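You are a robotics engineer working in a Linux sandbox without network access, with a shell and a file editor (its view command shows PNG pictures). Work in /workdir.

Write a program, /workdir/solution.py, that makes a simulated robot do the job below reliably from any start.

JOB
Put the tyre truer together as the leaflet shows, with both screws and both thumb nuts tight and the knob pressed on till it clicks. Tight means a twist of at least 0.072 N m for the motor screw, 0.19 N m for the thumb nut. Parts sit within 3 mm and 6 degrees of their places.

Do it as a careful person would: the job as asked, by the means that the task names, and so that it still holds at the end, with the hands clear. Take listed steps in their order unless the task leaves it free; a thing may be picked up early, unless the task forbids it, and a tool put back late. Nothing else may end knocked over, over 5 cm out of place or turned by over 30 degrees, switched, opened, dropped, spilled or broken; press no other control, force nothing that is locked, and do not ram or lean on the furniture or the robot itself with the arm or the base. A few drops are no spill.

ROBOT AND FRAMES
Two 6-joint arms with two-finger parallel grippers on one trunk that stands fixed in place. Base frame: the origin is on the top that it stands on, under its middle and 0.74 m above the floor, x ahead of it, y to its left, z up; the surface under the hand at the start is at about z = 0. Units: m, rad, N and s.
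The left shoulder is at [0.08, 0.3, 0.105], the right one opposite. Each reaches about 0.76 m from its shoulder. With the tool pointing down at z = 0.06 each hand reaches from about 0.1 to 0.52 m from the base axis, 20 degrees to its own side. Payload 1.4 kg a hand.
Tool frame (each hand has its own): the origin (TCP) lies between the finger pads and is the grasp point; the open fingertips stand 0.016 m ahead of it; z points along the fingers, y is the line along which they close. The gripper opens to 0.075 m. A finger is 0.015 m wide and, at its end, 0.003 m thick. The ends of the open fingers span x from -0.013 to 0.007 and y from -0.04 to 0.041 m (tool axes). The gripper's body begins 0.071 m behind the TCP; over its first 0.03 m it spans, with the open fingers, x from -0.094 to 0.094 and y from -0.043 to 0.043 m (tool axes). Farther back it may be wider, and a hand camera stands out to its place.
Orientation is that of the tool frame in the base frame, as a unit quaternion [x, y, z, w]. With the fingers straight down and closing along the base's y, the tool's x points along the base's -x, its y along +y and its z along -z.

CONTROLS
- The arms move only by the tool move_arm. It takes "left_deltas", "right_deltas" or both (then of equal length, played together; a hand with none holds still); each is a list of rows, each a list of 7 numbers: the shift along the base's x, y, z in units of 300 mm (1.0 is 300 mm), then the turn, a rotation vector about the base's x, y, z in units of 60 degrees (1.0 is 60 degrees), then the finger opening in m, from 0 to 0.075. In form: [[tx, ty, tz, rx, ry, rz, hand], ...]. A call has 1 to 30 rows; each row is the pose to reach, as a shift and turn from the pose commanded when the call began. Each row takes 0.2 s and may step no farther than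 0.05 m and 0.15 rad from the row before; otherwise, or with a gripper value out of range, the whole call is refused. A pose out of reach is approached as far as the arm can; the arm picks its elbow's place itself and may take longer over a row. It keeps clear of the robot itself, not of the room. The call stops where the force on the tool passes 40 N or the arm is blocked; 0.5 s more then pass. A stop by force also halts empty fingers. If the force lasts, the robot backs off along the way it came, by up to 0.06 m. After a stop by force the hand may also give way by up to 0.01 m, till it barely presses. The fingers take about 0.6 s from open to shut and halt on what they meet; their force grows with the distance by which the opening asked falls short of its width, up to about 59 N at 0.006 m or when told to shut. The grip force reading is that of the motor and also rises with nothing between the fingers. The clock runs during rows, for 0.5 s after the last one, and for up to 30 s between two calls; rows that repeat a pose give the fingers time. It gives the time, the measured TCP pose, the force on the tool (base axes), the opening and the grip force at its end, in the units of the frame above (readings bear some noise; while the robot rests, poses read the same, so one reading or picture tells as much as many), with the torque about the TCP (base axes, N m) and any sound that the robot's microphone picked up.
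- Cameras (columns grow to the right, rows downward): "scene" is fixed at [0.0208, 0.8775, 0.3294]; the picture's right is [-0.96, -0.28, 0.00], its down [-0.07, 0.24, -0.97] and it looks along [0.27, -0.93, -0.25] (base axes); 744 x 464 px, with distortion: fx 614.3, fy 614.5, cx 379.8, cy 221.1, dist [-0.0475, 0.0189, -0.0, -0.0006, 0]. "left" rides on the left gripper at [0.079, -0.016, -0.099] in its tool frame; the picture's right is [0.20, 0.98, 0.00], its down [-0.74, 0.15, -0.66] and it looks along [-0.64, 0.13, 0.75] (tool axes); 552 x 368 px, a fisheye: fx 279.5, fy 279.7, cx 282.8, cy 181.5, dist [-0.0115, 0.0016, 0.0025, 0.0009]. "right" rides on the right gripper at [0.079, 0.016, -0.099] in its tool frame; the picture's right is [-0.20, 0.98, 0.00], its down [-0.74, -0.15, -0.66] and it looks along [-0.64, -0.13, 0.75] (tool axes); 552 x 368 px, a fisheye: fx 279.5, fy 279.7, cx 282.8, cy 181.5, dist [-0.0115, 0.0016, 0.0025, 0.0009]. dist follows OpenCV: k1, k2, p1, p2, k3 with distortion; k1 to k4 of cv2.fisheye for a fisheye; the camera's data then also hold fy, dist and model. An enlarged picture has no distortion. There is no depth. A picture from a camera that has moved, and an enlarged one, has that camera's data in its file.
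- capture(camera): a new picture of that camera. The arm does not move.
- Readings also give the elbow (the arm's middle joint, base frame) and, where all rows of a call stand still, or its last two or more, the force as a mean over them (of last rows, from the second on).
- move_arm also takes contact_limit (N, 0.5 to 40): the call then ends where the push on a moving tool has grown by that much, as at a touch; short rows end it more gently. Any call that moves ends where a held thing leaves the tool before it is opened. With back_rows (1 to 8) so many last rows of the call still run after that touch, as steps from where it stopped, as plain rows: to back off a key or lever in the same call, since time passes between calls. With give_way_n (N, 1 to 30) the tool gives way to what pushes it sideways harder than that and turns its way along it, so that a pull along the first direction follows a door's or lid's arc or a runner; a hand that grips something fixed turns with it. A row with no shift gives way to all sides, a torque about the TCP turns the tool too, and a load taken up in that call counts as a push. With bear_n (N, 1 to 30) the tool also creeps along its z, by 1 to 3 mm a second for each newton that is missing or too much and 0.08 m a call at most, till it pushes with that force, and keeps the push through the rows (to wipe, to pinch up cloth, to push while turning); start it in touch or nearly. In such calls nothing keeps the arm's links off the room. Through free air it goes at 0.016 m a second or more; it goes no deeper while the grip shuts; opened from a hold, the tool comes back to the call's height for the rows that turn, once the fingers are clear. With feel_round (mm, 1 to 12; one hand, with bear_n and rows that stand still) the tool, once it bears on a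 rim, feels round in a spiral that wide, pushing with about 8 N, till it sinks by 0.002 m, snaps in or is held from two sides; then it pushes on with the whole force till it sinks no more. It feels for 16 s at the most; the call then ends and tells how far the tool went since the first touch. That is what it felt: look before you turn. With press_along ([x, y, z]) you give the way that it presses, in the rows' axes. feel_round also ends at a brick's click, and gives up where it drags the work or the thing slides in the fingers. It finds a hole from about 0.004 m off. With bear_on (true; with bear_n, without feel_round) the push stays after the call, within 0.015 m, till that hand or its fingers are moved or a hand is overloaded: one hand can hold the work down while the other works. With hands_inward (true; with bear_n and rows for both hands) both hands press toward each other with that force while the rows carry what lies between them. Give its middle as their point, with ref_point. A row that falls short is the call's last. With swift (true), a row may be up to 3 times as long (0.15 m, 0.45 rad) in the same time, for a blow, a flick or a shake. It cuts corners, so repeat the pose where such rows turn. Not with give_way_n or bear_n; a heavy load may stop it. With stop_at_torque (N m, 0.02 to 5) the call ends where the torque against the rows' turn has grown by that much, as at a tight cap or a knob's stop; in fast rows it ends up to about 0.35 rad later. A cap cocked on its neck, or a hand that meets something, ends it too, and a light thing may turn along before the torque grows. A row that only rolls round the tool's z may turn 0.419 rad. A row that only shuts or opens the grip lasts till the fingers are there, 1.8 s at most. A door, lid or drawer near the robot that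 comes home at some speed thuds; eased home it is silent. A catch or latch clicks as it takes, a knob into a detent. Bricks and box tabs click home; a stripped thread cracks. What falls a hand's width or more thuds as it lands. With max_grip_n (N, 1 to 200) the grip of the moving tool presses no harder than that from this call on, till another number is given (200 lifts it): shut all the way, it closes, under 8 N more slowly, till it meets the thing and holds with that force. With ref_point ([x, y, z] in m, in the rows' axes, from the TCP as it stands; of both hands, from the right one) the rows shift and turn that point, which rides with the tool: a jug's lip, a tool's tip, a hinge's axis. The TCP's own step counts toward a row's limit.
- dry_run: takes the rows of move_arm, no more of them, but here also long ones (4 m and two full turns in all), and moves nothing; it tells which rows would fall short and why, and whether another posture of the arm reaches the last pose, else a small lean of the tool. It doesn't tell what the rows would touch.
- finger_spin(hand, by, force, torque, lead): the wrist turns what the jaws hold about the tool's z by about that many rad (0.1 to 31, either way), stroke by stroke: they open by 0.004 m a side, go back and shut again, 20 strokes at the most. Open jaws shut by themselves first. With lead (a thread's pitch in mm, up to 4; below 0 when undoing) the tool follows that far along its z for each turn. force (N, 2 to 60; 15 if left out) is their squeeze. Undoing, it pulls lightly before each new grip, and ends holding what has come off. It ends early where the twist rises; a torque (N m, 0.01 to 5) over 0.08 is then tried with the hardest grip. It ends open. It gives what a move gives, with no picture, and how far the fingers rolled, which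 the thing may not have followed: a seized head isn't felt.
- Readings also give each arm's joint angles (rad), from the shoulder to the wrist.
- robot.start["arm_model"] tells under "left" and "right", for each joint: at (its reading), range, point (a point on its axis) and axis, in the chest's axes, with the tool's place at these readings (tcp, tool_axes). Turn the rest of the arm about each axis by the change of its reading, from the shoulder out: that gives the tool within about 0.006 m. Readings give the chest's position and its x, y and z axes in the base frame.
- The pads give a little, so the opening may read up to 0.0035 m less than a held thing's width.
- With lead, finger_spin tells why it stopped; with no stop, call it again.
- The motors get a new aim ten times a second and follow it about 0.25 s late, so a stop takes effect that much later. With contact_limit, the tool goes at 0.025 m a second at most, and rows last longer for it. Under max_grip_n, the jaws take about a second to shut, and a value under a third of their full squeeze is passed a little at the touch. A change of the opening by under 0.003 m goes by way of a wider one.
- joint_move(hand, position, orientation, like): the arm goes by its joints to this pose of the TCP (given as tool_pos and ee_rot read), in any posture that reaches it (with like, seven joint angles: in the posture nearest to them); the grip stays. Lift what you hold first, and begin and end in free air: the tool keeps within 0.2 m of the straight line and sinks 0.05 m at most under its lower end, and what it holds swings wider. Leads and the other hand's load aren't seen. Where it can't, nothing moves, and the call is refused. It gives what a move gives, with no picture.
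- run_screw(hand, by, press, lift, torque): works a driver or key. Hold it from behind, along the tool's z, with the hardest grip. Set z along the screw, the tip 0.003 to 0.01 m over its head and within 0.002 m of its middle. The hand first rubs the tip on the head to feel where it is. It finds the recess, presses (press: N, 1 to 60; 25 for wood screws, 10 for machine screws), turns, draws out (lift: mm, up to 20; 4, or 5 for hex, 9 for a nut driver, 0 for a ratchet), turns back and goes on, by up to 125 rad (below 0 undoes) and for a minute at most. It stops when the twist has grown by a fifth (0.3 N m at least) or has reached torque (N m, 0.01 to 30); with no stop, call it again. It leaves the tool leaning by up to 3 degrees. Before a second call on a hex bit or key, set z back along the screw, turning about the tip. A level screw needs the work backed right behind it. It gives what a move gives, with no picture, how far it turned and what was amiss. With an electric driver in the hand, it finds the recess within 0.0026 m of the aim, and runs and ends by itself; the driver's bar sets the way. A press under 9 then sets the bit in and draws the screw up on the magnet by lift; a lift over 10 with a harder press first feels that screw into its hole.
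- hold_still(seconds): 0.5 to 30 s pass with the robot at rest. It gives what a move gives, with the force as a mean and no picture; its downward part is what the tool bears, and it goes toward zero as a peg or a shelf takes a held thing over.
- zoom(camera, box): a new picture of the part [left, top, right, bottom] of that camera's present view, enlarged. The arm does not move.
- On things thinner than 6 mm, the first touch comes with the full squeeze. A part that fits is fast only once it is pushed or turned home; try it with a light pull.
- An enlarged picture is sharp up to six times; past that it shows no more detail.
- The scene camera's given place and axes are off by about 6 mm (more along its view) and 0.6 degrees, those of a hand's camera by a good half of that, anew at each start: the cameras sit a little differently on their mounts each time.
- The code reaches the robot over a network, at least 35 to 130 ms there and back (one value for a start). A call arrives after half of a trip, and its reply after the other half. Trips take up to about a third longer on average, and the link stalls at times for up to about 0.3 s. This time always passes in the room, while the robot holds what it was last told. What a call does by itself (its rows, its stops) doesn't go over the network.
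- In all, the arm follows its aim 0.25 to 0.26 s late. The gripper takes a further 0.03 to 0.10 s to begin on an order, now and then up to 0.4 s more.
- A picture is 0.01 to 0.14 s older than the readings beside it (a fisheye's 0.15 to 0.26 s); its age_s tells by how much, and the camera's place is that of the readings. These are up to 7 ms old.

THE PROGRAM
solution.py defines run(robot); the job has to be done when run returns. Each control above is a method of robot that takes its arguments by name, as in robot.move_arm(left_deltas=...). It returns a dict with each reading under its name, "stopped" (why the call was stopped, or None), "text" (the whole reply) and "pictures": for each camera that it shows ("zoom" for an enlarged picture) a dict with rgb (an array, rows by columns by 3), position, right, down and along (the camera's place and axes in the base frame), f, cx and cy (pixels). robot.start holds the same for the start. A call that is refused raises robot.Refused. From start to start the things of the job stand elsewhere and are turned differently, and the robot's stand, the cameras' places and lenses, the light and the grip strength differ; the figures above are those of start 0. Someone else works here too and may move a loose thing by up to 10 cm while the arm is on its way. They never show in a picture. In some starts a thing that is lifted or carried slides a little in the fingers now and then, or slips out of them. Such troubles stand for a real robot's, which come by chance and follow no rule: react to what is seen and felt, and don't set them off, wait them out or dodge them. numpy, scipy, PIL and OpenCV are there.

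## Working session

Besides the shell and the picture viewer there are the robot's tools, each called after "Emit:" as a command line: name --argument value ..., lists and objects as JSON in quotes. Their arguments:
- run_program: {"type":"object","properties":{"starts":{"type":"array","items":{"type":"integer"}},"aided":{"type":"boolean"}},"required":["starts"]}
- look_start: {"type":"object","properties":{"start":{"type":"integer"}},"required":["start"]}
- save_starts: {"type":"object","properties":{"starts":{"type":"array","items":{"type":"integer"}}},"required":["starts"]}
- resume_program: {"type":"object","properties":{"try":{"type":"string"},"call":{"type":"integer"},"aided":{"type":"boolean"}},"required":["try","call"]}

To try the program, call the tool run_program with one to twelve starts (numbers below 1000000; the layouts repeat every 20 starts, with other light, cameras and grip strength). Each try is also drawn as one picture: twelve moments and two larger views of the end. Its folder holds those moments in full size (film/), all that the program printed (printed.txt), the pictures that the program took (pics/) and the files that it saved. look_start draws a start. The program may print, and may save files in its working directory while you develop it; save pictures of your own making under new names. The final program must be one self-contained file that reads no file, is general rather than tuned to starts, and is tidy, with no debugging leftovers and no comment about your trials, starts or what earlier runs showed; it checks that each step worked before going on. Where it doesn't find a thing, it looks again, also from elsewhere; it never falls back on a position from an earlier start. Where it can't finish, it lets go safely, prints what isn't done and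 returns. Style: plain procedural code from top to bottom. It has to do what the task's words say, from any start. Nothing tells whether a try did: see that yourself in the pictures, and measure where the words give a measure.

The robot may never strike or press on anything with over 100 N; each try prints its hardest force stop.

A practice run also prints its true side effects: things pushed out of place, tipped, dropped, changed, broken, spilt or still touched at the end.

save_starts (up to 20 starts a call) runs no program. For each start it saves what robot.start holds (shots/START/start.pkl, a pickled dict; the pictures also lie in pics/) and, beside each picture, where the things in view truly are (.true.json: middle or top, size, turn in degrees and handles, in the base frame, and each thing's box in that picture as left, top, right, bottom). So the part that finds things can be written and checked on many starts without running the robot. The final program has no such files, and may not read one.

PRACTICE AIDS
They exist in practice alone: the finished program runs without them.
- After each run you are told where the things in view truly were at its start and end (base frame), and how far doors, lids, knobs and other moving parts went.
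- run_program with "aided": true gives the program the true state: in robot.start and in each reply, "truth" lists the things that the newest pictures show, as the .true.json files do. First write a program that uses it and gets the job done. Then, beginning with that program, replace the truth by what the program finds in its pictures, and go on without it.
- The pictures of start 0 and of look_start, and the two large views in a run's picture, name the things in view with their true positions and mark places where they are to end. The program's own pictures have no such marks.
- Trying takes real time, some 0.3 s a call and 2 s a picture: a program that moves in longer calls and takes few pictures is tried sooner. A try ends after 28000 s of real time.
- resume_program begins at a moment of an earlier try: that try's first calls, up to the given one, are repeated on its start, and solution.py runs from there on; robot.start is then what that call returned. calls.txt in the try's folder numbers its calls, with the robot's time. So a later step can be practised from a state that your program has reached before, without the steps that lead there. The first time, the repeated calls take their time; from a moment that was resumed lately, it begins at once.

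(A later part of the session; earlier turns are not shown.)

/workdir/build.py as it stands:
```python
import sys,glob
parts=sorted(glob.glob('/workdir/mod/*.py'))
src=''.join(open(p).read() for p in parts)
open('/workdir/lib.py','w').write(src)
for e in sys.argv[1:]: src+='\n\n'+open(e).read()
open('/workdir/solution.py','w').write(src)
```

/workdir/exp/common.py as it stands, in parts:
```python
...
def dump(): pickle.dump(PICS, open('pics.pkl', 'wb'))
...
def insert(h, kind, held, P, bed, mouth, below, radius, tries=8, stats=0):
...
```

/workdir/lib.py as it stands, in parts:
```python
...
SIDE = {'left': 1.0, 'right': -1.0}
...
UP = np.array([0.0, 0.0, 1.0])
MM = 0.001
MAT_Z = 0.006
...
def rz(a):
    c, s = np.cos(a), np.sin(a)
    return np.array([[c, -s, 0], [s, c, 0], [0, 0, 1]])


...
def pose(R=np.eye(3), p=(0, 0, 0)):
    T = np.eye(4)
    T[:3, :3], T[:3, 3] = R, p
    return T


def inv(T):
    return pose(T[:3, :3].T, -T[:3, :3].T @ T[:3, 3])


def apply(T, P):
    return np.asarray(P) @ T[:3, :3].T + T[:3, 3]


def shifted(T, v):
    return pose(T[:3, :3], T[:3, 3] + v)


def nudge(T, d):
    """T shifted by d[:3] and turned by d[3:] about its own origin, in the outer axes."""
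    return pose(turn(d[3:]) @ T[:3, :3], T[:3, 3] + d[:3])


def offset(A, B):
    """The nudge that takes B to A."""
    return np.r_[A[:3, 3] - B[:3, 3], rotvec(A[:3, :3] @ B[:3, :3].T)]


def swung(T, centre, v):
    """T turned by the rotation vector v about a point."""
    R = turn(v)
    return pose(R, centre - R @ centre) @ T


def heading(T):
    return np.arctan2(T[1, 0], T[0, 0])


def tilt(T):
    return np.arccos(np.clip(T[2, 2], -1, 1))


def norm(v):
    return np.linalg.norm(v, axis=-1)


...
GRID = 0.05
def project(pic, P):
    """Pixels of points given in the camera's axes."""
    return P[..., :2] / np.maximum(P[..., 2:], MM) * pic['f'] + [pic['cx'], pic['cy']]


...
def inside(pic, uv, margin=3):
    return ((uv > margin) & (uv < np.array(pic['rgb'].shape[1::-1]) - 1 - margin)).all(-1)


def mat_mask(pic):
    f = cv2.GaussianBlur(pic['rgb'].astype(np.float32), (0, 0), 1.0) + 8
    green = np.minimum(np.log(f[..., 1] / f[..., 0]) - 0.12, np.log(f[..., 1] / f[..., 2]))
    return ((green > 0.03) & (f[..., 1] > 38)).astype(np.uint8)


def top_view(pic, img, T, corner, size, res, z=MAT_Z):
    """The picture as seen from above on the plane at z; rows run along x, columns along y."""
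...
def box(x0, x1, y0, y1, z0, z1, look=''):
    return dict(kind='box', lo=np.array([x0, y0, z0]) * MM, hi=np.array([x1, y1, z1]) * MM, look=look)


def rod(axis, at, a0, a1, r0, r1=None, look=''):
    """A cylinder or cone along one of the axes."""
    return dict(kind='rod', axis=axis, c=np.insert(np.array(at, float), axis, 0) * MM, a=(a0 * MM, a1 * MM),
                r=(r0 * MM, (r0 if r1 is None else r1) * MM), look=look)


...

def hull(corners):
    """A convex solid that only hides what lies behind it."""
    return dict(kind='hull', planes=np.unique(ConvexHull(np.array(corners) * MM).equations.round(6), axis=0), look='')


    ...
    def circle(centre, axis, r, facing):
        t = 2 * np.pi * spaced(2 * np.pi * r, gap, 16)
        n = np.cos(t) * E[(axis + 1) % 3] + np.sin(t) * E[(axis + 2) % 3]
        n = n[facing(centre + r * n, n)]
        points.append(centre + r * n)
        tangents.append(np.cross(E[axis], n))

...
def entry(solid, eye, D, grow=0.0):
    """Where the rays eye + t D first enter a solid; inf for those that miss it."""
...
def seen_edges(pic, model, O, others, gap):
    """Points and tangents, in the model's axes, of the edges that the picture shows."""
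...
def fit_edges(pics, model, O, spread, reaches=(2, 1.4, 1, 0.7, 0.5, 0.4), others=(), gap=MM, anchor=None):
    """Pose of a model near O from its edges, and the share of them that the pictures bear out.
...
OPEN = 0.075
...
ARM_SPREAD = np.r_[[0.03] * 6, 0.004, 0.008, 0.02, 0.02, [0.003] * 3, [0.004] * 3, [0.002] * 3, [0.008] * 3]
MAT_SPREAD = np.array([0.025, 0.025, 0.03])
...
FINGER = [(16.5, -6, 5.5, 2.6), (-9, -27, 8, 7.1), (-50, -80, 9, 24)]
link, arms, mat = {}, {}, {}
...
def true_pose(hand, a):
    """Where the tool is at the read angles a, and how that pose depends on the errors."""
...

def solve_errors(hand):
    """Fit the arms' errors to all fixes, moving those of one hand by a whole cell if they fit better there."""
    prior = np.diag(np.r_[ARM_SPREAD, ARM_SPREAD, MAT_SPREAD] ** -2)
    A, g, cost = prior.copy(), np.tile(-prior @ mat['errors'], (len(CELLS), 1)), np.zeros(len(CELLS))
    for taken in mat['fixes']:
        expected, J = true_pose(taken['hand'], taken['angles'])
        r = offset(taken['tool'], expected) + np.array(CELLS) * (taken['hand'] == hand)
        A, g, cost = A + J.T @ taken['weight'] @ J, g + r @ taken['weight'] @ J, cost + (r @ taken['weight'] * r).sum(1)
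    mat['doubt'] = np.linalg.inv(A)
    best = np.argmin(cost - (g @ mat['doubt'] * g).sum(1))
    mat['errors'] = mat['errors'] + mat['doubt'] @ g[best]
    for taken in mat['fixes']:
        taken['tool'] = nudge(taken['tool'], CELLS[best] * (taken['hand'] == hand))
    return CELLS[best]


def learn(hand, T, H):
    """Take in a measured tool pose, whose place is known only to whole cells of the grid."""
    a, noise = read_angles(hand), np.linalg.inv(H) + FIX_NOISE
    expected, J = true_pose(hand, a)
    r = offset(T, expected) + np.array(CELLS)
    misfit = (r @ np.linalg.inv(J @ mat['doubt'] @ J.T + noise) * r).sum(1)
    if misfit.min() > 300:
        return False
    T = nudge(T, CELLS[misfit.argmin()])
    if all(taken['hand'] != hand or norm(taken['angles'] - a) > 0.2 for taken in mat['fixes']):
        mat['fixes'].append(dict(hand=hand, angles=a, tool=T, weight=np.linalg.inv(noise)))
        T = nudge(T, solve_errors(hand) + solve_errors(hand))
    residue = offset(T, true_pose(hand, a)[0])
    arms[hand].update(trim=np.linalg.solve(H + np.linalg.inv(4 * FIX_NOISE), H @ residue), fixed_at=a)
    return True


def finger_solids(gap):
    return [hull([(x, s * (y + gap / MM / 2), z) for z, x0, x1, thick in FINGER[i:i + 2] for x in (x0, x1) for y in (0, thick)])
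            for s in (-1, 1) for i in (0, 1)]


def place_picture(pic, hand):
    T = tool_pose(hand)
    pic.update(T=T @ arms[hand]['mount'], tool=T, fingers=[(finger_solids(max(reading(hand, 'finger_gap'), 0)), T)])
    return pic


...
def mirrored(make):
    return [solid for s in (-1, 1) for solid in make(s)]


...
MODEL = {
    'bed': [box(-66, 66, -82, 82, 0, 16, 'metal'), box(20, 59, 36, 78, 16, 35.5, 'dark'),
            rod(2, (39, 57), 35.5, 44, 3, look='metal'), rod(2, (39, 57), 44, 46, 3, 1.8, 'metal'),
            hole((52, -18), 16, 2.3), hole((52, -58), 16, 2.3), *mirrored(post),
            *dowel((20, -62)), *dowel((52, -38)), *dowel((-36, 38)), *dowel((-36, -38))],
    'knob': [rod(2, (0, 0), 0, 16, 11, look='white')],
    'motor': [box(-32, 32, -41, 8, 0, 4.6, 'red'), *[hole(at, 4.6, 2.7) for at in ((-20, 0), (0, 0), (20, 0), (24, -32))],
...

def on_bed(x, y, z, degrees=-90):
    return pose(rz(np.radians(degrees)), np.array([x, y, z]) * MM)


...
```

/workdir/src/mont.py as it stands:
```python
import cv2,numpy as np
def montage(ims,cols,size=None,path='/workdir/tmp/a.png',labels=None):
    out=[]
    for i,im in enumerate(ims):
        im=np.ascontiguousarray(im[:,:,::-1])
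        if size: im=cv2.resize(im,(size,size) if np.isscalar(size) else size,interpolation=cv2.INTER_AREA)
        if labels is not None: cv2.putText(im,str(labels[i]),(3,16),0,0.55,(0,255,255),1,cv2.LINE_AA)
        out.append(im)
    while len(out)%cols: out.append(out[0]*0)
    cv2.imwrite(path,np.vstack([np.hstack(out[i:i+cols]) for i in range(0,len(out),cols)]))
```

View /workdir/tmp/a.png

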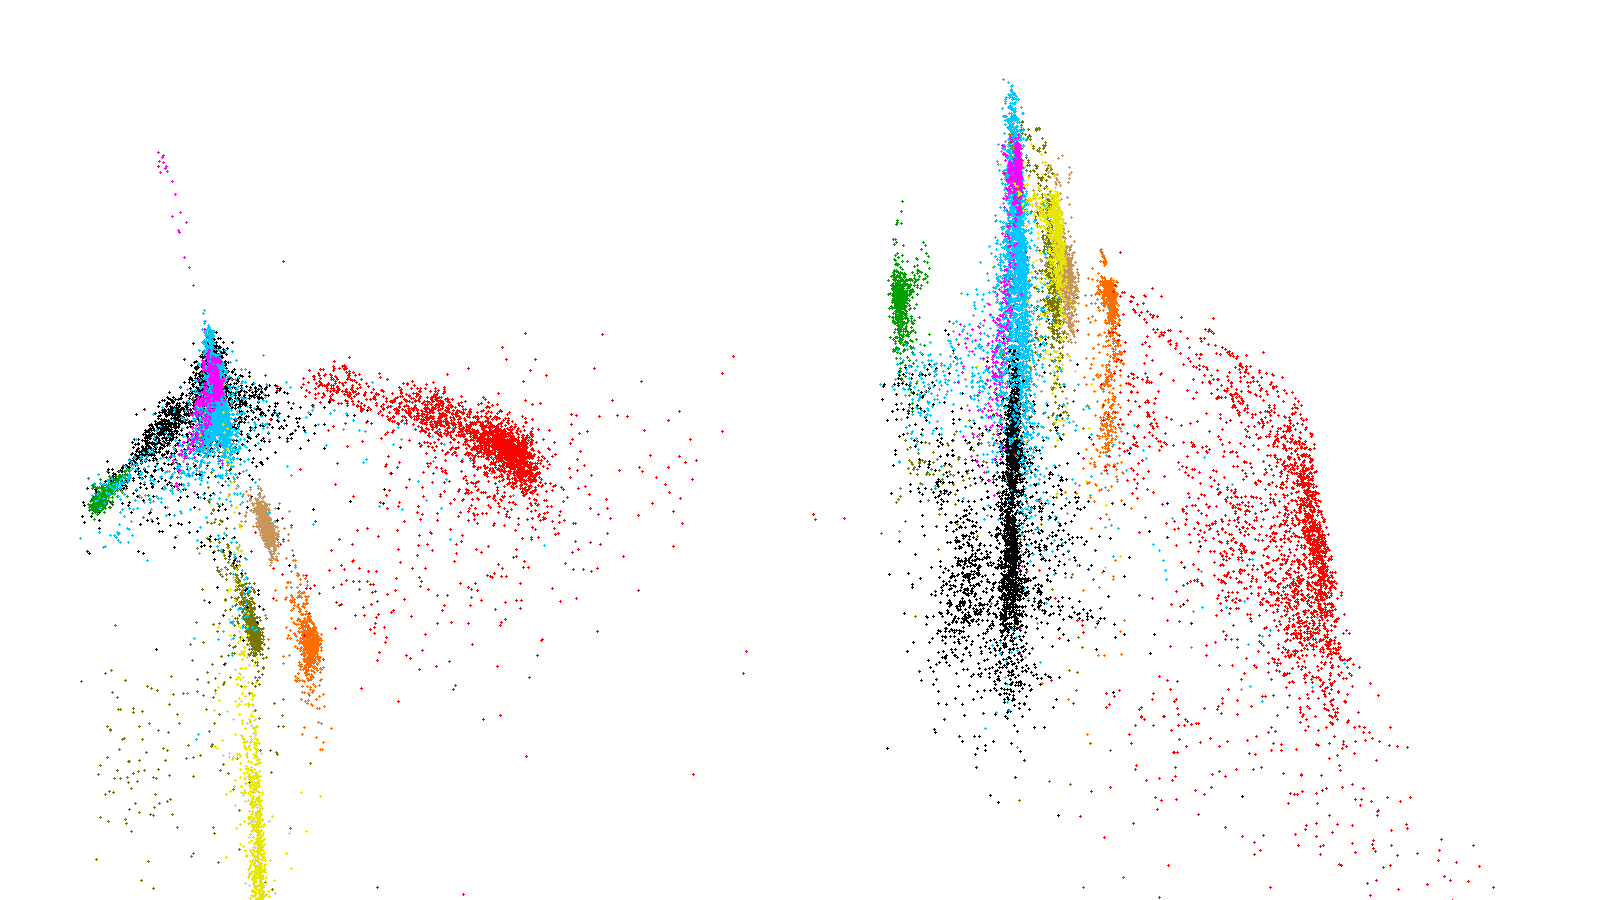

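```bash
cd /workdir && python - <<'E'
import re
s=open('mod/b_see.py').read()
s=s.replace('''def hull(corners):
    """A convex solid that only hides what lies behind it."""
    return dict(kind='hull', planes=np.unique(ConvexHull(np.array(corners) * MM).equations.round(6), axis=0), look='')
''','''def hull(points):
    """A convex solid whose outline is not used."""
    points = np.array(points) * MM
    return dict(kind='hull', points=points, planes=np.unique(ConvexHull(points).equations.round(6), axis=0), look='')


def moved(model, T):
    """Boxes, rods and holes at an upright pose that is turned by whole quarters."""
    out = []
    for solid in map(dict, model):
        if solid['kind'] == 'box':
            solid['lo'], solid['hi'] = np.sort(apply(T, [solid['lo'], solid['hi']]), 0)
        else:
            solid['c'] = apply(T, solid['c'])
        if solid['kind'] == 'rod':
            way = T[:3, solid['axis']]
            k = solid['axis'] = int(np.abs(way).argmax())
            solid['a'], solid['r'] = zip(*sorted(zip(np.array(solid['a']) * way[k] + solid['c'][k], solid['r'])))
            solid['c'][k] = 0
        out.append(solid)
    return out


def corners(solid):
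    """Points that span a solid."""
    if solid['kind'] == 'box':
        return np.where(np.indices((2, 2, 2)).reshape(3, -1).T, solid['hi'], solid['lo'])
    if solid['kind'] == 'rod':
        E, k, t = np.eye(3), solid['axis'], np.arange(16)[:, None] * np.pi / 8
        ring = np.cos(t) * E[(k + 1) % 3] + np.sin(t) * E[(k + 2) % 3]
        return np.vstack([solid['c'] + a * E[k] + r * ring for a, r in zip(solid['a'], solid['r'])])
    return solid.get('points', np.zeros((0, 3)))


def span(model):
    return np.vstack([corners(solid) for solid in model])


def distance(solid, P):
    """How far points lie outside a solid."""
    if solid['kind'] == 'box':
        d = np.maximum(solid['lo'] - P, P - solid['hi'])
    elif solid['kind'] == 'rod':
        k = solid['axis']
        d = np.c_[norm(np.delete(P - solid['c'], k, 1)) - max(solid['r']),
                  np.maximum(solid['a'][0] - P[:, k], P[:, k] - solid['a'][1])]
    elif solid['kind'] == 'hull':
        return (P @ solid['planes'][:, :3].T + solid['planes'][:, 3]).max(1)
    else:
        return np.full(len(P), np.inf)
    return norm(np.maximum(d, 0)) + np.minimum(d.max(1), 0)


def paint(img, pic, model, O, value, grow=0.0):
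    """Fill in where the picture shows a model."""
    for solid in model:
        P = apply(inv(pic['T']) @ O, corners(solid))
        P = P[P[:, 2] > 0.005]
        if len(P) > 2:
            rim = cv2.convexHull(np.clip(project(pic, P), -9999, 9999).round().astype(np.int32))
            cv2.fillConvexPoly(img, rim, value)
            cv2.polylines(img, [rim], True, value, int(np.clip(2 * grow * pic['f'] / P[:, 2].mean(), 1, 99)))
''')
open('mod/b_see.py','w').write(s)
s=open('mod/d_parts.py').read()
s=s.replace("16, 11, look='white')","16, 11, look='metal')")
s=s.replace('''

def on_bed''','''BOARD = np.array([0.165, 0.43])
# On and behind the board: the screwdriver in its stand, two holders and the leaflet.
FIXTURES = [box(-2.5, 42.5, 267.5, 312.5, 0, 33), rod(2, (19, 294), 33, 97, 20), box(-82, -58, 121, 189, 0, 5),
            box(67, 83, -221, -213, 0, 24), box(67, 83, -177, -169, 0, 24),
            hull([(x, y, z) for y in (-250, 250) for x, z in ((170, -6), (363, 260), (400, -6))])]
# The robot's own feet and mast, in the base frame.
FEET = [rod(2, (30, 0), 0, 70, 52), rod(2, (30, 0), 70, 500, 25), *mirrored(lambda s: [
    box(20, 100, 300 * s - 102, 300 * s + 102, 0, 8), rod(2, (60, 300 * s), 0, 150, 45)])]


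def on_bed''')
open('mod/d_parts.py','w').write(s)
s=open('mod/c_arm.py').read()
a=s.index('def solve_errors');b=s.index('def learn')
s=s[:a]+'''def solve_errors():
    """Fit the arms' errors to all fixes."""
    A = np.diag(np.r_[ARM_SPREAD, ARM_SPREAD, MAT_SPREAD] ** -2)
    g = -A @ mat['errors']
    for taken in mat['fixes']:
        expected, J = true_pose(taken['hand'], taken['angles'])
        A, g = A + J.T @ taken['weight'] @ J, g + offset(taken['tool'], expected) @ taken['weight'] @ J
    mat['doubt'] = np.linalg.inv(A)
    mat['errors'] = mat['errors'] + mat['doubt'] @ g


'''+s[b:]
s=s.replace("        T = nudge(T, solve_errors(hand) + solve_errors(hand))\n","        solve_errors()\n        solve_errors()\n")
s=s.replace('''def finger_solids(gap):
    return [hull([(x, s * (y + gap / MM / 2), z) for z, x0, x1, thick in FINGER[i:i + 2] for x in (x0, x1) for y in (0, thick)])
            for s in (-1, 1) for i in (0, 1)]
''','''def finger_solids(gap):
    return [hull([(x, s * (y + gap / MM / 2), z) for z, x0, x1, thick in FINGER[i:i + 2] for x in (x0, x1) for y in (0, thick)])
            for s in (-1, 1) for i in (0, 1)]
''')
open('mod/c_arm.py','w').write(s)
E
cat > mod/e_find.py <<'E'


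# ---------------------------------------------------------------- finding the parts

# Log of red over green, of blue over green and of brightness, each against the mat's; then their spreads.
LOOKS = {'mat': (0.02, 0.01, -0.05, 0.09, 0.05, 0.45), 'wood': (0.69, -0.05, 0.05, 0.055, 0.05, 0.4),
         'metal': (0.48, 0.19, 0.15, 0.08, 0.07, 0.45), 'dark': (0.44, 0.21, -0.95, 0.14, 0.08, 0.4),
         'brass': (0.6, -0.27, -0.05, 0.07, 0.08, 0.6), 'yellow': (0.65, -0.65, 0.25, 0.08, 0.15, 0.4),
         'orange': (0.88, -0.29, -0.1, 0.06, 0.07, 0.4), 'red': (1.55, 0.1, -0.9, 0.25, 0.12, 0.7)}
SHADES = [*LOOKS, 'other', 'covered']
ALIKE = [{'metal', 'dark'}, {'brass', 'yellow'}, {'brass', 'metal'}]
BODY = [box(-94, 9, -62, 62, -108, -55), box(-94, -25, -50, 50, -170, -108)]

world = {}


def credit(expected, seen):
    """What a pixel says for a spot of a part; 'mat' stands for the ground round it."""
    if seen in ('mat', 'wood'):
        return 1.0 if expected == 'mat' else -1.0
    return 0.0 if seen == 'covered' else 1.0 if seen == expected else 0.3 if {seen, expected} in ALIKE else -0.3


CREDIT = np.array([[credit(expected, seen) for seen in SHADES] for expected in SHADES], np.float32)


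def own_hand(pic):
    """Where the picture shows its own gripper."""
    img = np.zeros(pic['rgb'].shape[:2], np.uint8)
    paint(img, pic, pic['fingers'][0][0] + BODY, pic['tool'], 1, 0.003)
    return img > 0


def shades(pic):
    """Each pixel's place in SHADES."""
    if 'shades' not in pic:
        f, covered = np.log(cv2.GaussianBlur(pic['rgb'].astype(np.float32), (0, 0), 0.6) + 6), own_hand(pic)
        green = (mat_mask(pic) > 0) & ~covered
        if green.sum() > 3000 or 'green' not in arms[pic['hand']]:
            arms[pic['hand']]['green'] = np.median(f[green | ~green.any()][::7], 0)
        f -= arms[pic['hand']]['green']
        channels, least = (f[..., 0] - f[..., 1], f[..., 2] - f[..., 1], f[..., 1]), np.full(covered.shape, 14, np.float32)
        pic['shades'] = np.full(covered.shape, SHADES.index('other'), np.uint8)
        for i, look in enumerate(LOOKS.values()):
            d = sum(((c - mean) / spread) ** 2 for c, mean, spread in zip(channels, look[:3], look[3:]))
            pic['shades'][d < least], least = i, np.minimum(d, least)
        covered[[0, -1]] = covered[:, [0, -1]] = True
        pic['shades'][covered] = SHADES.index('covered')
    return pic['shades']


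def board_centre(pics):
    """The crossing of the grid about which the board's outline holds the most mat."""
    corner, size = np.array([-0.1, -0.85]), (90, 170)
    votes = sum(top_view(p, ((mat_mask(p) - 0.3) * ~own_hand(p)).astype(np.float32), p['T'], corner, size, 0.01) for p in pics)
    spots = corner + 0.01 * np.stack(np.indices(size), -1)
    centres = mat['origin'] + GRID * np.array([(i, j) for i in range(3, 12) for j in range(-6, 7)])
    return max(centres, key=lambda c: np.clip(votes, -0.5, 1)[(np.abs(spots - c) < BOARD - 0.005).all(-1)].sum())


def off_board(P):
    return (np.abs(P[..., :2] - world['board'][:2, 3]) - BOARD).max(-1)


def ground(P):
    return np.where(off_board(P) < 0, MAT_Z, 0.0)


def assembly():
    return MODEL['bed'] + [solid for kind, at in world['fitted'] for solid in moved(MODEL[kind], at)]


def scene(without=None):
    """Everything that is known to stand about, as models with their poses."""
    m = mat['errors'][-3:]
    fixed = [(FIXTURES, world['board']), (FEET, pose(rz(m[2]), [m[0], m[1], 0]))]
    bed = [] if world['bed'] is None else [(assembly(), world['bed'])]
    return fixed + bed + [(MODEL[part['kind']], part['pose']) for part in world['loose'] if part is not without]


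def standing(model, R):
    """The model turned by R, with its middle over the origin and its lowest point at z = 0."""
    P = span(model) @ R.T
    return pose(R, -np.r_[(P.min(0) + P.max(0))[:2] / 2, P[:, 2].min()])


def template(model, rest):
    """Spots on the top of a resting model and round it, the look of each, and their spacing."""
    P = apply(rest, span(model))
    cell = np.sqrt(np.prod(np.ptp(P[:, :2], axis=0)) / 110)
    half = (P[:, :2].max(0) / cell).astype(int) + 4
    spots = (np.stack(np.indices(2 * half + 1), -1) - half).reshape(-1, 2) * cell
    eye = np.array([0, 0, 3.0])
    D = np.c_[spots, np.zeros(len(spots))] - eye
    depth = np.array([entry(s, apply(inv(rest), eye), D @ rest[:3, :3], -0.3 * MM) for s in model])
    hit = np.isfinite(depth.min(0))
    top = eye + D[hit] * depth.min(0)[hit, None]
    looks = [model[i]['look'] for i in depth.argmin(0)[hit]]
    for c in [apply(rest, s['c']) for s in model if s['kind'] == 'hole' and rest[2, 2] > 0.9]:
        top, looks = np.vstack([top, *[c] * 4]), looks + ['dark'] * 4
    apart = norm(spots[:, None] - top[:, :2])
    ring = np.nonzero(np.abs(apart.min(1) - 1.5 * MM - 1.5 * cell) < 0.5 * cell)[0]
    P = np.vstack([top, np.c_[spots[ring], top[apart[ring].argmin(1), 2]]])
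    return P, np.array([SHADES.index(look if look in LOOKS else 'other') for look in looks + ['mat'] * len(ring)]), cell


def view_weight(pic, P):
    """How well the picture shows these places from above."""
    v = pic['T'][:3, 3] - P
    steep = v[..., 2] / norm(v)
    shown = inside(pic, project(pic, apply(inv(pic['T']), P)), 0) & (steep > 0.45)
    return shown * steep ** 3 * np.minimum(pic['f'] / norm(v) / 1200, 2)


def agreement(views, P, table, R, places):
    """Mean credit of the spots P, turned by R, at each of many places."""
    total, seen = np.zeros(len(places)), np.full(len(places), 0.05 * len(P))
    for pic, shade in views:
        w = view_weight(pic, places)
        k = np.nonzero(w)[0]
        if len(k):
            C = inv(pic['T']).astype(np.float32)
            Q = apply(C, places[k]).astype(np.float32)[:, None] + (P @ (C[:3, :3] @ R).T).astype(np.float32)
            scale = np.float32(pic['f']) / np.maximum(Q[..., 2], np.float32(MM))
            u, v = [np.clip(Q[..., i] * scale + np.float32(c + 0.5), 0, shade.shape[1 - i] - 1).astype(np.int32)
                    for i, c in enumerate((pic['cx'], pic['cy']))]
            found = shade[v, u]
            total[k] += w[k] * table[np.arange(len(P)), found].sum(1)
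            seen[k] += w[k] * (found != SHADES.index('covered')).sum(1)
    return total / seen


def uncovered(pics, others):
    """The pictures' shades, without the things that are known already."""
    views = [(pic, shades(pic).copy()) for pic in pics]
    for pic, shade in views:
        for model, O in others:
            paint(shade, pic, model, O, SHADES.index('covered'), 0.002)
    return views


def lattice(low, high, step):
    return np.stack(np.meshgrid(*[np.arange(a, b + 1e-9, step) for a, b in zip(low, high)]), -1).reshape(-1, 2)


def guesses(model, rest, views, low, high, count):
    """The likeliest poses of a model that rests in this way within an area."""
    P, looks, cell = template(model, rest)
    table, step = CREDIT[looks], max(cell, 0.002)
    is_round = all(s['kind'] == 'hole' or (s['kind'] == 'rod' and s['axis'] == 2) for s in model) and abs(rest[2, 2]) > 0.9
    places = lattice(low, high, step)
    places = np.c_[places, ground(places)]
    middle = P[norm(P[:, :2]).argmin()][None]
    places = places[agreement(views, middle, np.where(CREDIT[:1] > 0, -1, CREDIT[:1] < 0), np.eye(3), places) > 0.2]
    yaws = np.zeros(1) if is_round else np.arange(30) * np.pi / 15
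    if not len(places):
        return []
    score, found = np.array([agreement(views, P[::2], table[::2], rz(yaw), places) for yaw in yaws]), []
    while len(found) < count and score.max() > 0.05:
        i, k = np.unravel_index(score.argmax(), score.shape)
        score[np.ix_(np.cos(yaws - yaws[i]) > 0.5, norm(places - places[k]) < 4 * step)] = -1
        near = lattice(places[k, :2] - step, places[k, :2] + step, step / 3)
        near, turns = np.c_[near, ground(near)], yaws[i] + (yaws[:1] if is_round else np.linspace(-0.15, 0.15, 7))
        fine = np.array([agreement(views, P, table, rz(yaw), near) for yaw in turns])
        i, k = np.unravel_index(fine.argmax(), fine.shape)
        found.append((fine.max(), pose(rz(turns[i]), near[k]) @ rest))
    return found
E
cat > tmp/sv.py <<'E'
import sys;sys.path.insert(0,'/workdir');sys.path.insert(0,'/workdir/src')
from lib import *
import lib,pickle,json,time
from mont import montage
np.set_printoptions(precision=2, suppress=True, linewidth=200)
def load(n):
    L=pickle.load(open(f'/workdir/data/sv/{n}.pkl','rb'));s=pickle.load(open(f'/workdir/data/sv/state{n}.pkl','rb'))
    arms.update(s['arms']);mat.update(s['mat'])
    for h in SIDE:
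        d=np.median([t[0] for t in arms[h]['tips']],0);arms[h]['mount']=shifted(arms[h]['mount'],-d)
    F=finger_solids(OPEN)
    for p in L:
        p['tool']=p['T']@inv(arms[p['hand']]['mount']);p['fingers']=[(F,p['tool'])]
    world.update(board=pose(p=[*board_centre(L),MAT_Z]),bed=None,fitted=[],loose=[])
    return L
NAMES = {'truer motor': 'motor', 'wheel spindle': 'spindle', 'spindle clamp': 'clamp', 'abrasive block': 'block', 'motor screw': 'screw', 'thumb nut': 'nut', 'speed knob': 'knob', 'truer bed': 'bed','stubby screwdriver':'driver'}
def truth(n):
    T=json.load(open(f'/workdir/shots/{n}/pics/000_scene.true.json'))['things']
    b=np.array([t for t in T if t['name']=='truer work board'][0]['centre'][:2])
    sh=world['board'][:2,3]-b
    out=[]
    for t in T:
        if t['name'] in NAMES:
            k=NAMES[t['name']];R=rz(np.radians(t['yaw']+(90 if k=='bed' else 0)));c=np.array(t['centre'][:2]+[t['foot_top_z'][0]])+np.r_[sh,0]
            out.append((k,pose(R,c+R@{'motor':[0.0046,0.0188,0],'block':[0,-0.002,0]}.get(k,[0,0,0])),t['tilt']))
    return out,b+sh,sh
PAL=np.array([(0,140,60),(200,160,110),(230,230,230),(40,40,40),(140,130,0),(255,255,0),(255,120,0),(220,0,0),(255,0,255),(0,0,160)],np.uint8)
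def crop(p,c,r,fits=(),size=300):
    q=apply(inv(p['T']),c);uv=project(p,q);s=size/(2*r*p['f']/q[2]);o=uv-size/2/s
    im=cv2.warpAffine(p['rgb'],np.array([[s,0,-s*o[0]],[0,s,-s*o[1]]],float),(size,size),flags=cv2.INTER_CUBIC)
    for m,O in fits:
        P,_=seen_edges(p,m,O,(),r/25)
        for u in (project(p,apply(inv(p['T'])@O,P))-o)*s:cv2.circle(im,(int(u[0]),int(u[1])),1,(0,255,255),-1)
    return im
E
sed -i "s/pic.update(T=T @ arms\[hand\]\['mount'\], tool=T,/pic.update(hand=hand, T=T @ arms[hand]['mount'], tool=T,/" mod/c_arm.py
python build.py; cat > tmp/t.py <<'E'
from sv import *
L=load(7);t=time.time();V=uncovered(L,scene());print(time.time()-t)
montage([x for i in (0,5,7,13,16,17) for x in (L[i]['rgb'],PAL[V[i][1]])],4,size=420)
E
cd tmp && python t.py
```

```text
0.3566100597381592
```

View /workdir/tmp/a.png

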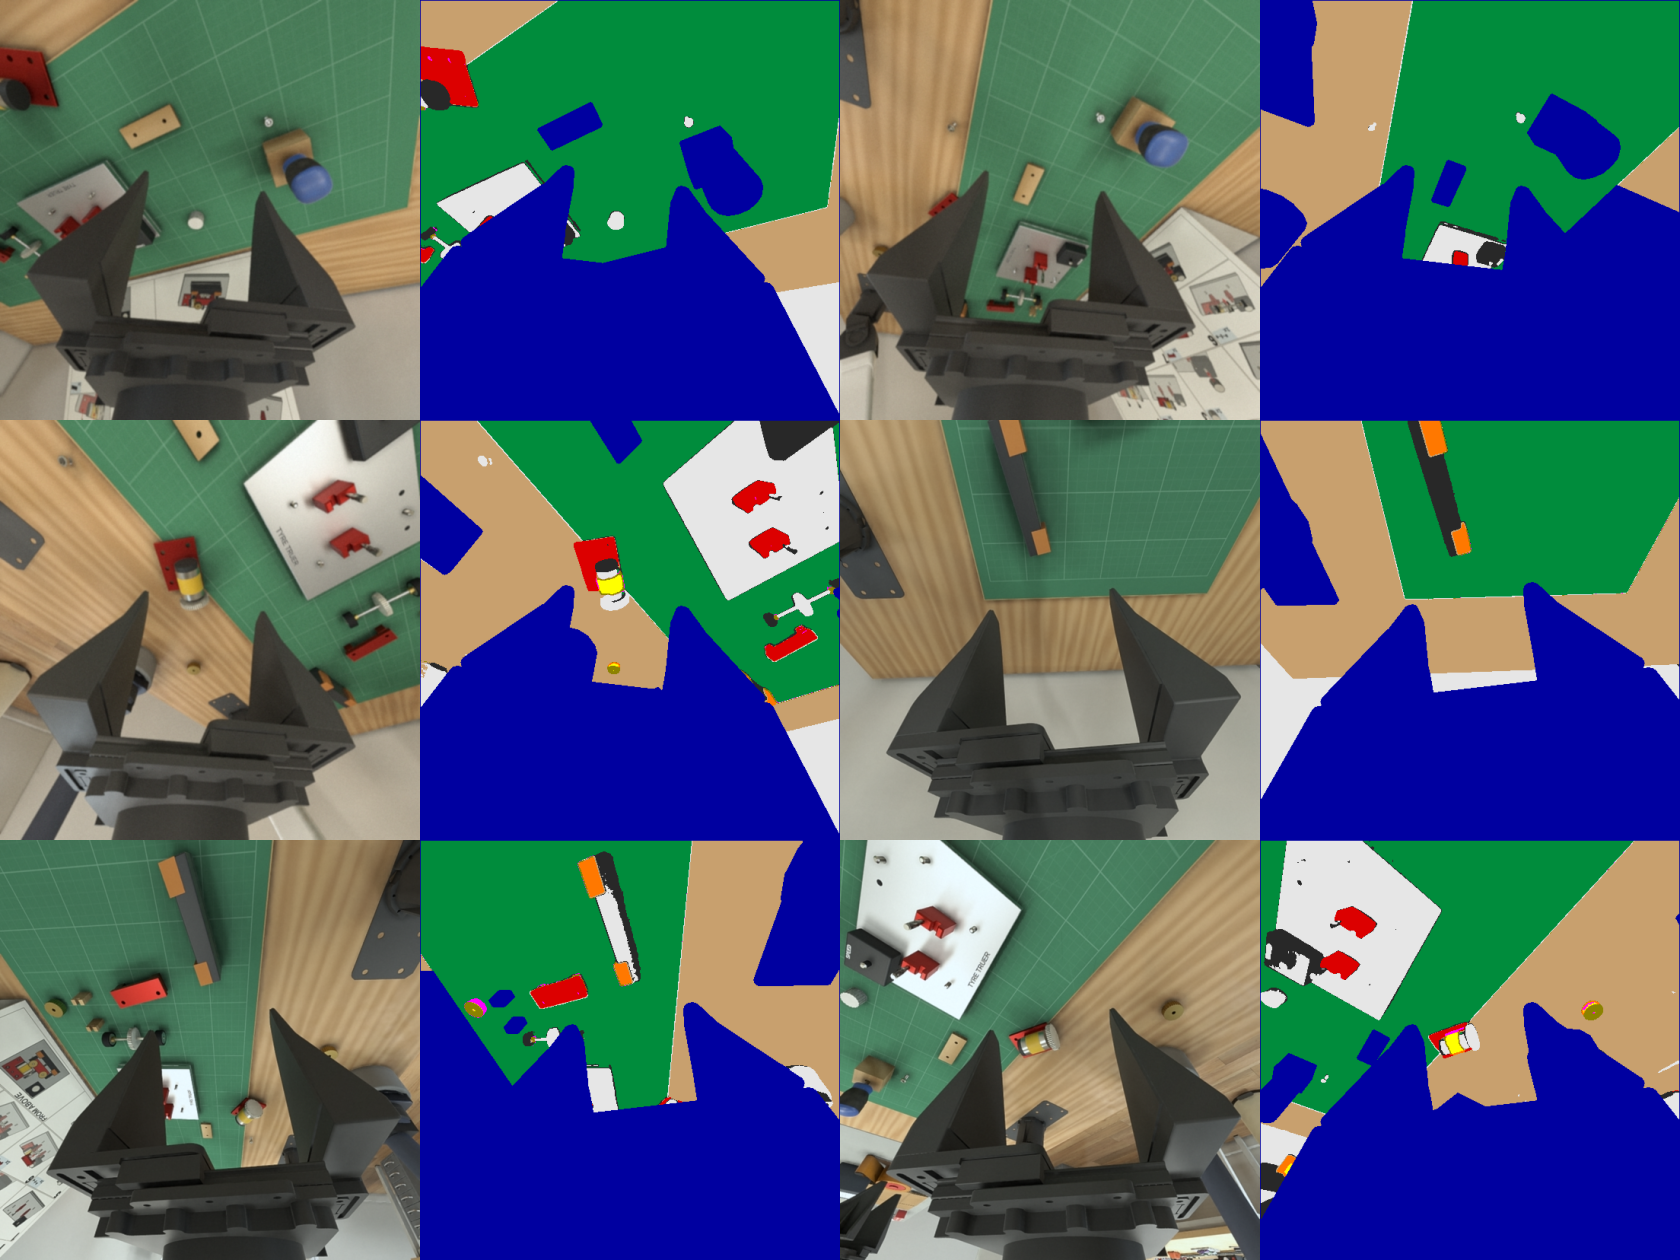

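```bash
cd /workdir && python - <<'E'
s=open('mod/e_find.py').read()
s=s.replace('''    for c in [apply(rest, s['c']) for s in model if s['kind'] == 'hole' and rest[2, 2] > 0.9]:
        top, looks = np.vstack([top, *[c] * 4]), looks + ['dark'] * 4
''','')
s+='''

def shell(model, gap=0.003):
    """Points all over a model's surface."""
    P = []
    for solid in [s for s in model if s['kind'] in ('box', 'rod')]:
        C = corners(solid)
        if solid['kind'] == 'box':
            steps = [np.linspace(a, b, int((b - a) / gap) + 2) for a, b in zip(solid['lo'], solid['hi'])]
            Q = np.stack(np.meshgrid(*steps), -1).reshape(-1, 3)
            P.append(Q[distance(solid, Q) > -1e-6])
        else:
            P += [C[:16] + u * (C[16:] - C[:16]) for u in np.linspace(0, 1, int(np.ptp(solid['a']) / gap) + 2)]
            P += [(end + end.mean(0)) / 2 for end in (C[:16], C[16:])]
    return np.vstack(P)


def grounded(model, O):
    """The pose moved up or down until the model touches the ground."""
    P = apply(O, shell(model))
    return shifted(O, UP * (ground(P) - P[:, 2]).max())


def lies_flat(kind, O, others):
    """Whether nothing can be holding the part aslant: no board's edge and no other thing."""
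    P = apply(O, shell(MODEL[kind]))
    edge = off_board(P)
    return (kind != 'spindle' and (edge.max() < -0.002 or edge.min() > 0.002)
            and all(distance(s, apply(inv(at), P)).min() > 0.003 for model, at in others for s in model))


def best_views(pics, p, count):
    """Copies of the pictures that show a place best."""
    def worth(pic):
        u, v = np.clip(project(pic, apply(inv(pic['T']), p)), 0, np.array(pic['rgb'].shape[1::-1]) - 1).astype(int)
        return view_weight(pic, p) * (shades(pic)[v, u] != SHADES.index('covered'))
    return [dict(pic) for pic in sorted(pics, key=worth)[::-1][:count] if worth(pic) > 0]


def refit(kind, pics, O, others, reaches=(3, 2, 1.4, 1, 0.7, 0.5)):
    """A lying part's pose from its edges, and the share of them that fit."""
    model = MODEL[kind]
    gap = np.ptp(span(model), axis=0).max() / 40
    starts, spread = [O, swung(O, apply(O, span(model).mean(0)), UP * np.pi)][:1 + (kind == 'clamp')], [0.004, 0.004, 0, 0, 0, 0.15]
    if not lies_flat(kind, O, others):
        spread, middle = [0.004, 0.004, 0.002, 0.1, 0.1, 0.15], apply(O, span(model).mean(0))
        leans = np.arange(0, 0.75 if gap < MM else 0.3, 0.14) if abs(off_board(middle)) < 20 * gap and tilt(O) < 0.03 else [0]
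        starts = [grounded(model, swung(T, middle, [0, -a, 0])) if a else T for T in starts for a in leans]
    return max((fit_edges(pics, model, T, spread, reaches, others, gap) for T in starts), key=lambda fit: fit[1])


def find(kind, pics, low, high, others, rests=(np.eye(3),)):
    """The pose of a part within an area, and how sure that is."""
    model, views, best = MODEL[kind], uncovered(pics, others), (None, 0.0)
    found = sorted([g for R in rests for g in guesses(model, standing(model, R), views, low, high, 3)], key=lambda g: -g[0])
    for score, O in [g for g in found[:4] if g[0] > found[0][0] - 0.15]:
        O, share = refit(kind, best_views(pics, apply(O, span(model).mean(0)), 4), O, others)
        best = max(best, (O, (score + share) / 2), key=lambda b: b[1])
        DBG.append((kind, score, share))
    return best
DBG = []
'''
open('mod/e_find.py','w').write(s)
E
python build.py; cat > tmp/det.py <<'E'
from sv import *
ims=[];lab=[]
for n in eval(sys.argv[1]):
    L=load(n);tr,b,_=truth(n);low=np.array([0.07,-0.56]);high=np.array([b[0]+0.17,0.5]);line=f'{n:2d}';t0=time.time()
    for kind in ['bed','motor','block','spindle','clamp','knob','nut','nut','screw','screw','screw']:
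        DBG.clear();O,s=find(kind,L,low,high,scene())
        if O is None: line+=f' | {kind} -';continue
        c=[(norm((T-O)[:2,3]),T,t) for k,T,t in tr if k==kind];d,T,t=min(c,key=lambda x:x[0]) if c else (9,O,0)
        dy=np.degrees((heading(O)-heading(T)+np.pi)%(2*np.pi)-np.pi) if kind in('bed','motor','block','clamp','spindle') else 0
        if kind=='spindle':dy=(dy+90)%180-90
        sc=max(DBG,key=lambda x:x[1]+x[2])
        bad=d>0.003 or abs(dy)>3 or abs(np.degrees(tilt(O))-t)>4
        line+=f' | {kind[:3]} {sc[1]:.2f} {sc[2]:.2f}'+(f' !{d*1e3:.0f} {dy:.0f} t{np.degrees(tilt(O)):.0f}/{t}' if bad else '')
        if (bad and s>0.25) or 0.25<s<0.6:
            for p in best_views(L,O[:3,3],1): ims.append(crop(p,apply(O,span(MODEL[kind]).mean(0)),np.ptp(span(MODEL[kind]),axis=0).max()*0.7+0.005,[(MODEL[kind],O)],200));lab.append(f'{n} {kind} {s:.2f}')
        if kind=='bed':world['bed']=O
        else:world['loose'].append(dict(kind=kind,pose=O))
    print(line,f'{time.time()-t0:.0f}s',flush=True)
    pickle.dump(dict(world),open(f'/workdir/data/sv/world{n}.pkl','wb'))
if ims:montage(ims,8,labels=lab,path=sys.argv[2])
E
cd tmp && (python det.py 'range(10)' a.png > o1 2>&1 & python det.py 'range(10,20)' b.png > o2 2>&1; wait; cat o1 o2)
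```

```text
 0 | bed 0.89 0.29 !4 0 t0/0 | mot 0.95 0.84 | blo 0.73 0.90 | spi 0.75 0.48 !3 -0 t1/0 | cla 0.93 0.90 | kno 0.94 0.98 | nut 0.95 0.83 | nut 0.87 0.88 | scr 0.94 0.71 | scr 0.87 0.76 | scr 0.68 0.29 !225 0 t0/0 10s
 1 | bed 0.89 0.32 !3 3 t0/0 | mot 0.63 0.78 | blo 0.86 0.90 | spi 0.83 0.12 !265 -85 t2/0 | cla 0.93 0.74 | kno 0.86 0.92 | nut 0.91 0.87 | nut 0.98 0.76 | scr 0.94 0.84 | scr 0.91 0.77 !439 0 t0/0 | scr 0.75 0.26 !141 0 t3/0 9s
 2 | bed 0.90 0.29 !4 3 t0/0 | mot 0.81 0.60 | blo 0.78 0.58 | spi 0.75 0.53 | cla 0.98 0.83 | kno 0.95 0.97 | nut 0.91 0.91 | nut 0.87 0.85 | scr 0.88 0.84 | scr 0.85 0.71 | scr 0.72 0.73 !130 0 t2/0 10s
 3 | bed 0.91 0.29 | mot 0.86 0.84 | blo 0.69 0.91 | spi 0.82 0.46 | cla 0.98 0.78 | kno 0.91 0.96 | nut 0.95 0.79 | nut 0.84 0.89 | scr 0.86 0.70 | scr 0.75 0.78 | scr 0.78 0.35 !375 0 t8/0 9s
 4 | bed 0.90 0.38 !3 3 t0/0 | mot 0.72 0.92 | blo 0.70 0.27 !393 19 t0/0 | spi 0.83 0.80 | cla 0.93 0.83 !2 1 t6/0 | kno 0.89 0.95 | nut 0.73 0.85 | nut 0.69 0.85 | scr 0.80 0.76 | scr 0.79 0.65 | scr 0.76 0.60 !97 0 t6/0 9s
 5 | bed 0.88 0.21 !4 6 t0/0 | mot 0.81 0.88 | blo 0.73 0.90 | spi 0.72 0.81 | cla 0.97 0.84 | kno 0.91 0.89 | nut 0.92 0.87 | nut 0.83 0.88 | scr 0.92 0.86 | scr 0.84 0.73 | scr 0.80 0.50 !203 0 t2/0 8s
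 6 | bed 0.91 0.34 !4 -0 t0/0 | mot 0.84 0.77 | blo 0.75 0.93 | spi 0.79 0.73 | cla 0.98 0.85 | kno 0.86 0.98 !3 0 t22/22 | nut 0.89 0.82 | nut 0.86 0.80 | scr 0.86 0.84 | scr 0.86 0.80 | scr 0.67 0.58 !179 0 t1/0 9s
 7 | bed 0.91 0.33 | mot 0.72 0.62 !6 -1 t9/0 | blo 0.92 0.83 | spi 0.78 0.71 !1 0 t0/13 | cla 0.95 0.81 | kno 0.88 0.98 | nut 0.87 0.88 | nut 0.84 0.88 | scr 0.93 0.76 | scr 0.81 0.69 !176 0 t0/0 | scr 0.62 0.50 !431 0 t3/0 8s
 8 | bed 0.90 0.61 | mot 0.78 0.87 | blo 0.80 0.94 | spi 0.67 0.69 | cla 0.94 0.78 | kno 0.97 0.88 | nut 0.90 0.91 | nut 0.80 0.70 !2 0 t28/35 | scr 0.93 0.73 | scr 0.88 0.78 | scr 0.81 0.34 !82 0 t4/0 10s
 9 | bed 0.89 0.27 !4 3 t0/0 | mot 0.74 0.63 | blo 0.89 0.92 | spi 0.84 0.71 | cla 0.90 0.54 !2 5 t0/0 | kno 0.93 0.96 | nut 0.96 0.93 | nut 0.88 0.87 | scr 0.80 0.74 | scr 0.75 0.74 | scr 0.66 0.66 !76 0 t8/0 6s
10 | bed 0.88 0.70 | mot 0.94 0.88 | blo 0.83 0.88 | spi 0.71 0.66 | cla 0.96 0.74 | kno 0.88 0.89 | nut 0.95 0.84 | nut 0.96 0.78 | scr 0.84 0.80 | scr 0.77 0.65 | scr 0.68 0.68 !157 0 t0/0 8s
11 | bed 0.90 0.67 | mot 0.73 0.80 | blo 0.76 0.99 | spi 0.80 0.74 | cla 0.97 0.81 | kno 0.94 0.94 | nut 0.92 0.87 | nut 0.92 0.87 | scr 0.90 0.79 | scr 0.84 0.83 | scr 0.55 0.33 !532 0 t0/0 10s
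12 | bed 0.92 0.57 | mot 0.69 0.76 | blo 0.77 0.97 | spi 0.76 0.82 | cla 0.91 0.89 | kno 0.90 0.98 | nut 0.97 0.87 | nut 0.91 0.88 | scr 0.85 0.81 | scr 0.90 0.73 | scr 0.42 0.43 !215 0 t5/0 10s
13 | bed 0.89 0.44 | mot 0.91 0.92 | blo 0.72 0.92 | spi 0.85 0.78 | cla 0.96 0.56 | kno 0.91 0.96 | nut 0.90 0.88 | nut 0.67 0.90 !4 0 t31/31 | scr 0.89 0.79 | scr 0.84 0.73 !269 0 t0/0 | scr 0.74 0.46 !293 0 t6/0 9s
14 | bed 0.87 0.68 | mot 0.68 0.77 | blo 0.74 0.96 | spi 0.80 0.40 | cla 0.99 0.81 | kno 0.92 0.91 | nut 0.81 0.80 | nut 0.75 0.79 | scr 0.88 0.85 | scr 0.85 0.62 !107 0 t0/0 | scr 0.73 0.40 !101 0 t8/0 7s
15 | bed 0.91 0.37 | mot 0.85 0.89 | blo 0.80 0.85 | spi 0.83 0.67 | cla 0.92 0.81 | kno 0.88 0.94 | nut 0.93 0.87 | nut 0.63 0.82 | scr 0.88 0.86 !441 0 t0/0 | scr 0.93 0.79 | scr 0.59 0.57 !307 0 t0/0 7s
16 | bed 0.90 0.32 !3 5 t0/0 | mot 0.76 0.87 !4 -0 t12/12 | blo 0.72 0.95 | spi 0.75 0.65 | cla 0.94 0.91 | kno 0.89 0.96 | nut 0.98 0.91 | nut 0.85 0.83 | scr 0.84 0.80 | scr 0.81 0.80 | scr 0.75 0.50 !106 0 t13/0 9s
17 | bed 0.92 0.71 | mot 0.84 0.84 | blo 0.88 0.51 | spi 0.83 0.69 | cla 0.83 0.30 !5 2 t0/0 | kno 0.92 0.98 | nut 0.96 0.83 | nut 0.90 0.83 | scr 0.95 0.79 | scr 0.81 0.79 | scr 0.61 0.07 !199 0 t0/0 8s
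18 | bed 0.91 0.37 !3 -0 t0/0 | mot 0.85 0.88 | blo 0.83 0.83 | spi 0.83 0.75 | cla 0.92 0.80 | kno 0.93 0.94 | nut 0.95 0.84 | nut 0.69 0.81 | scr 0.77 0.81 | scr 0.78 0.75 | scr 0.56 0.06 !330 0 t0/0 8s
19 | bed 0.87 0.28 !2 5 t0/0 | mot 0.65 0.87 | blo 0.83 0.90 | spi 0.80 0.81 | cla 0.93 0.87 | kno 0.86 0.91 | nut 0.92 0.86 | nut 0.89 0.86 | scr 0.88 0.80 | scr 0.79 0.67 | scr 0.73 0.53 !78 0 t5/0 8s
```

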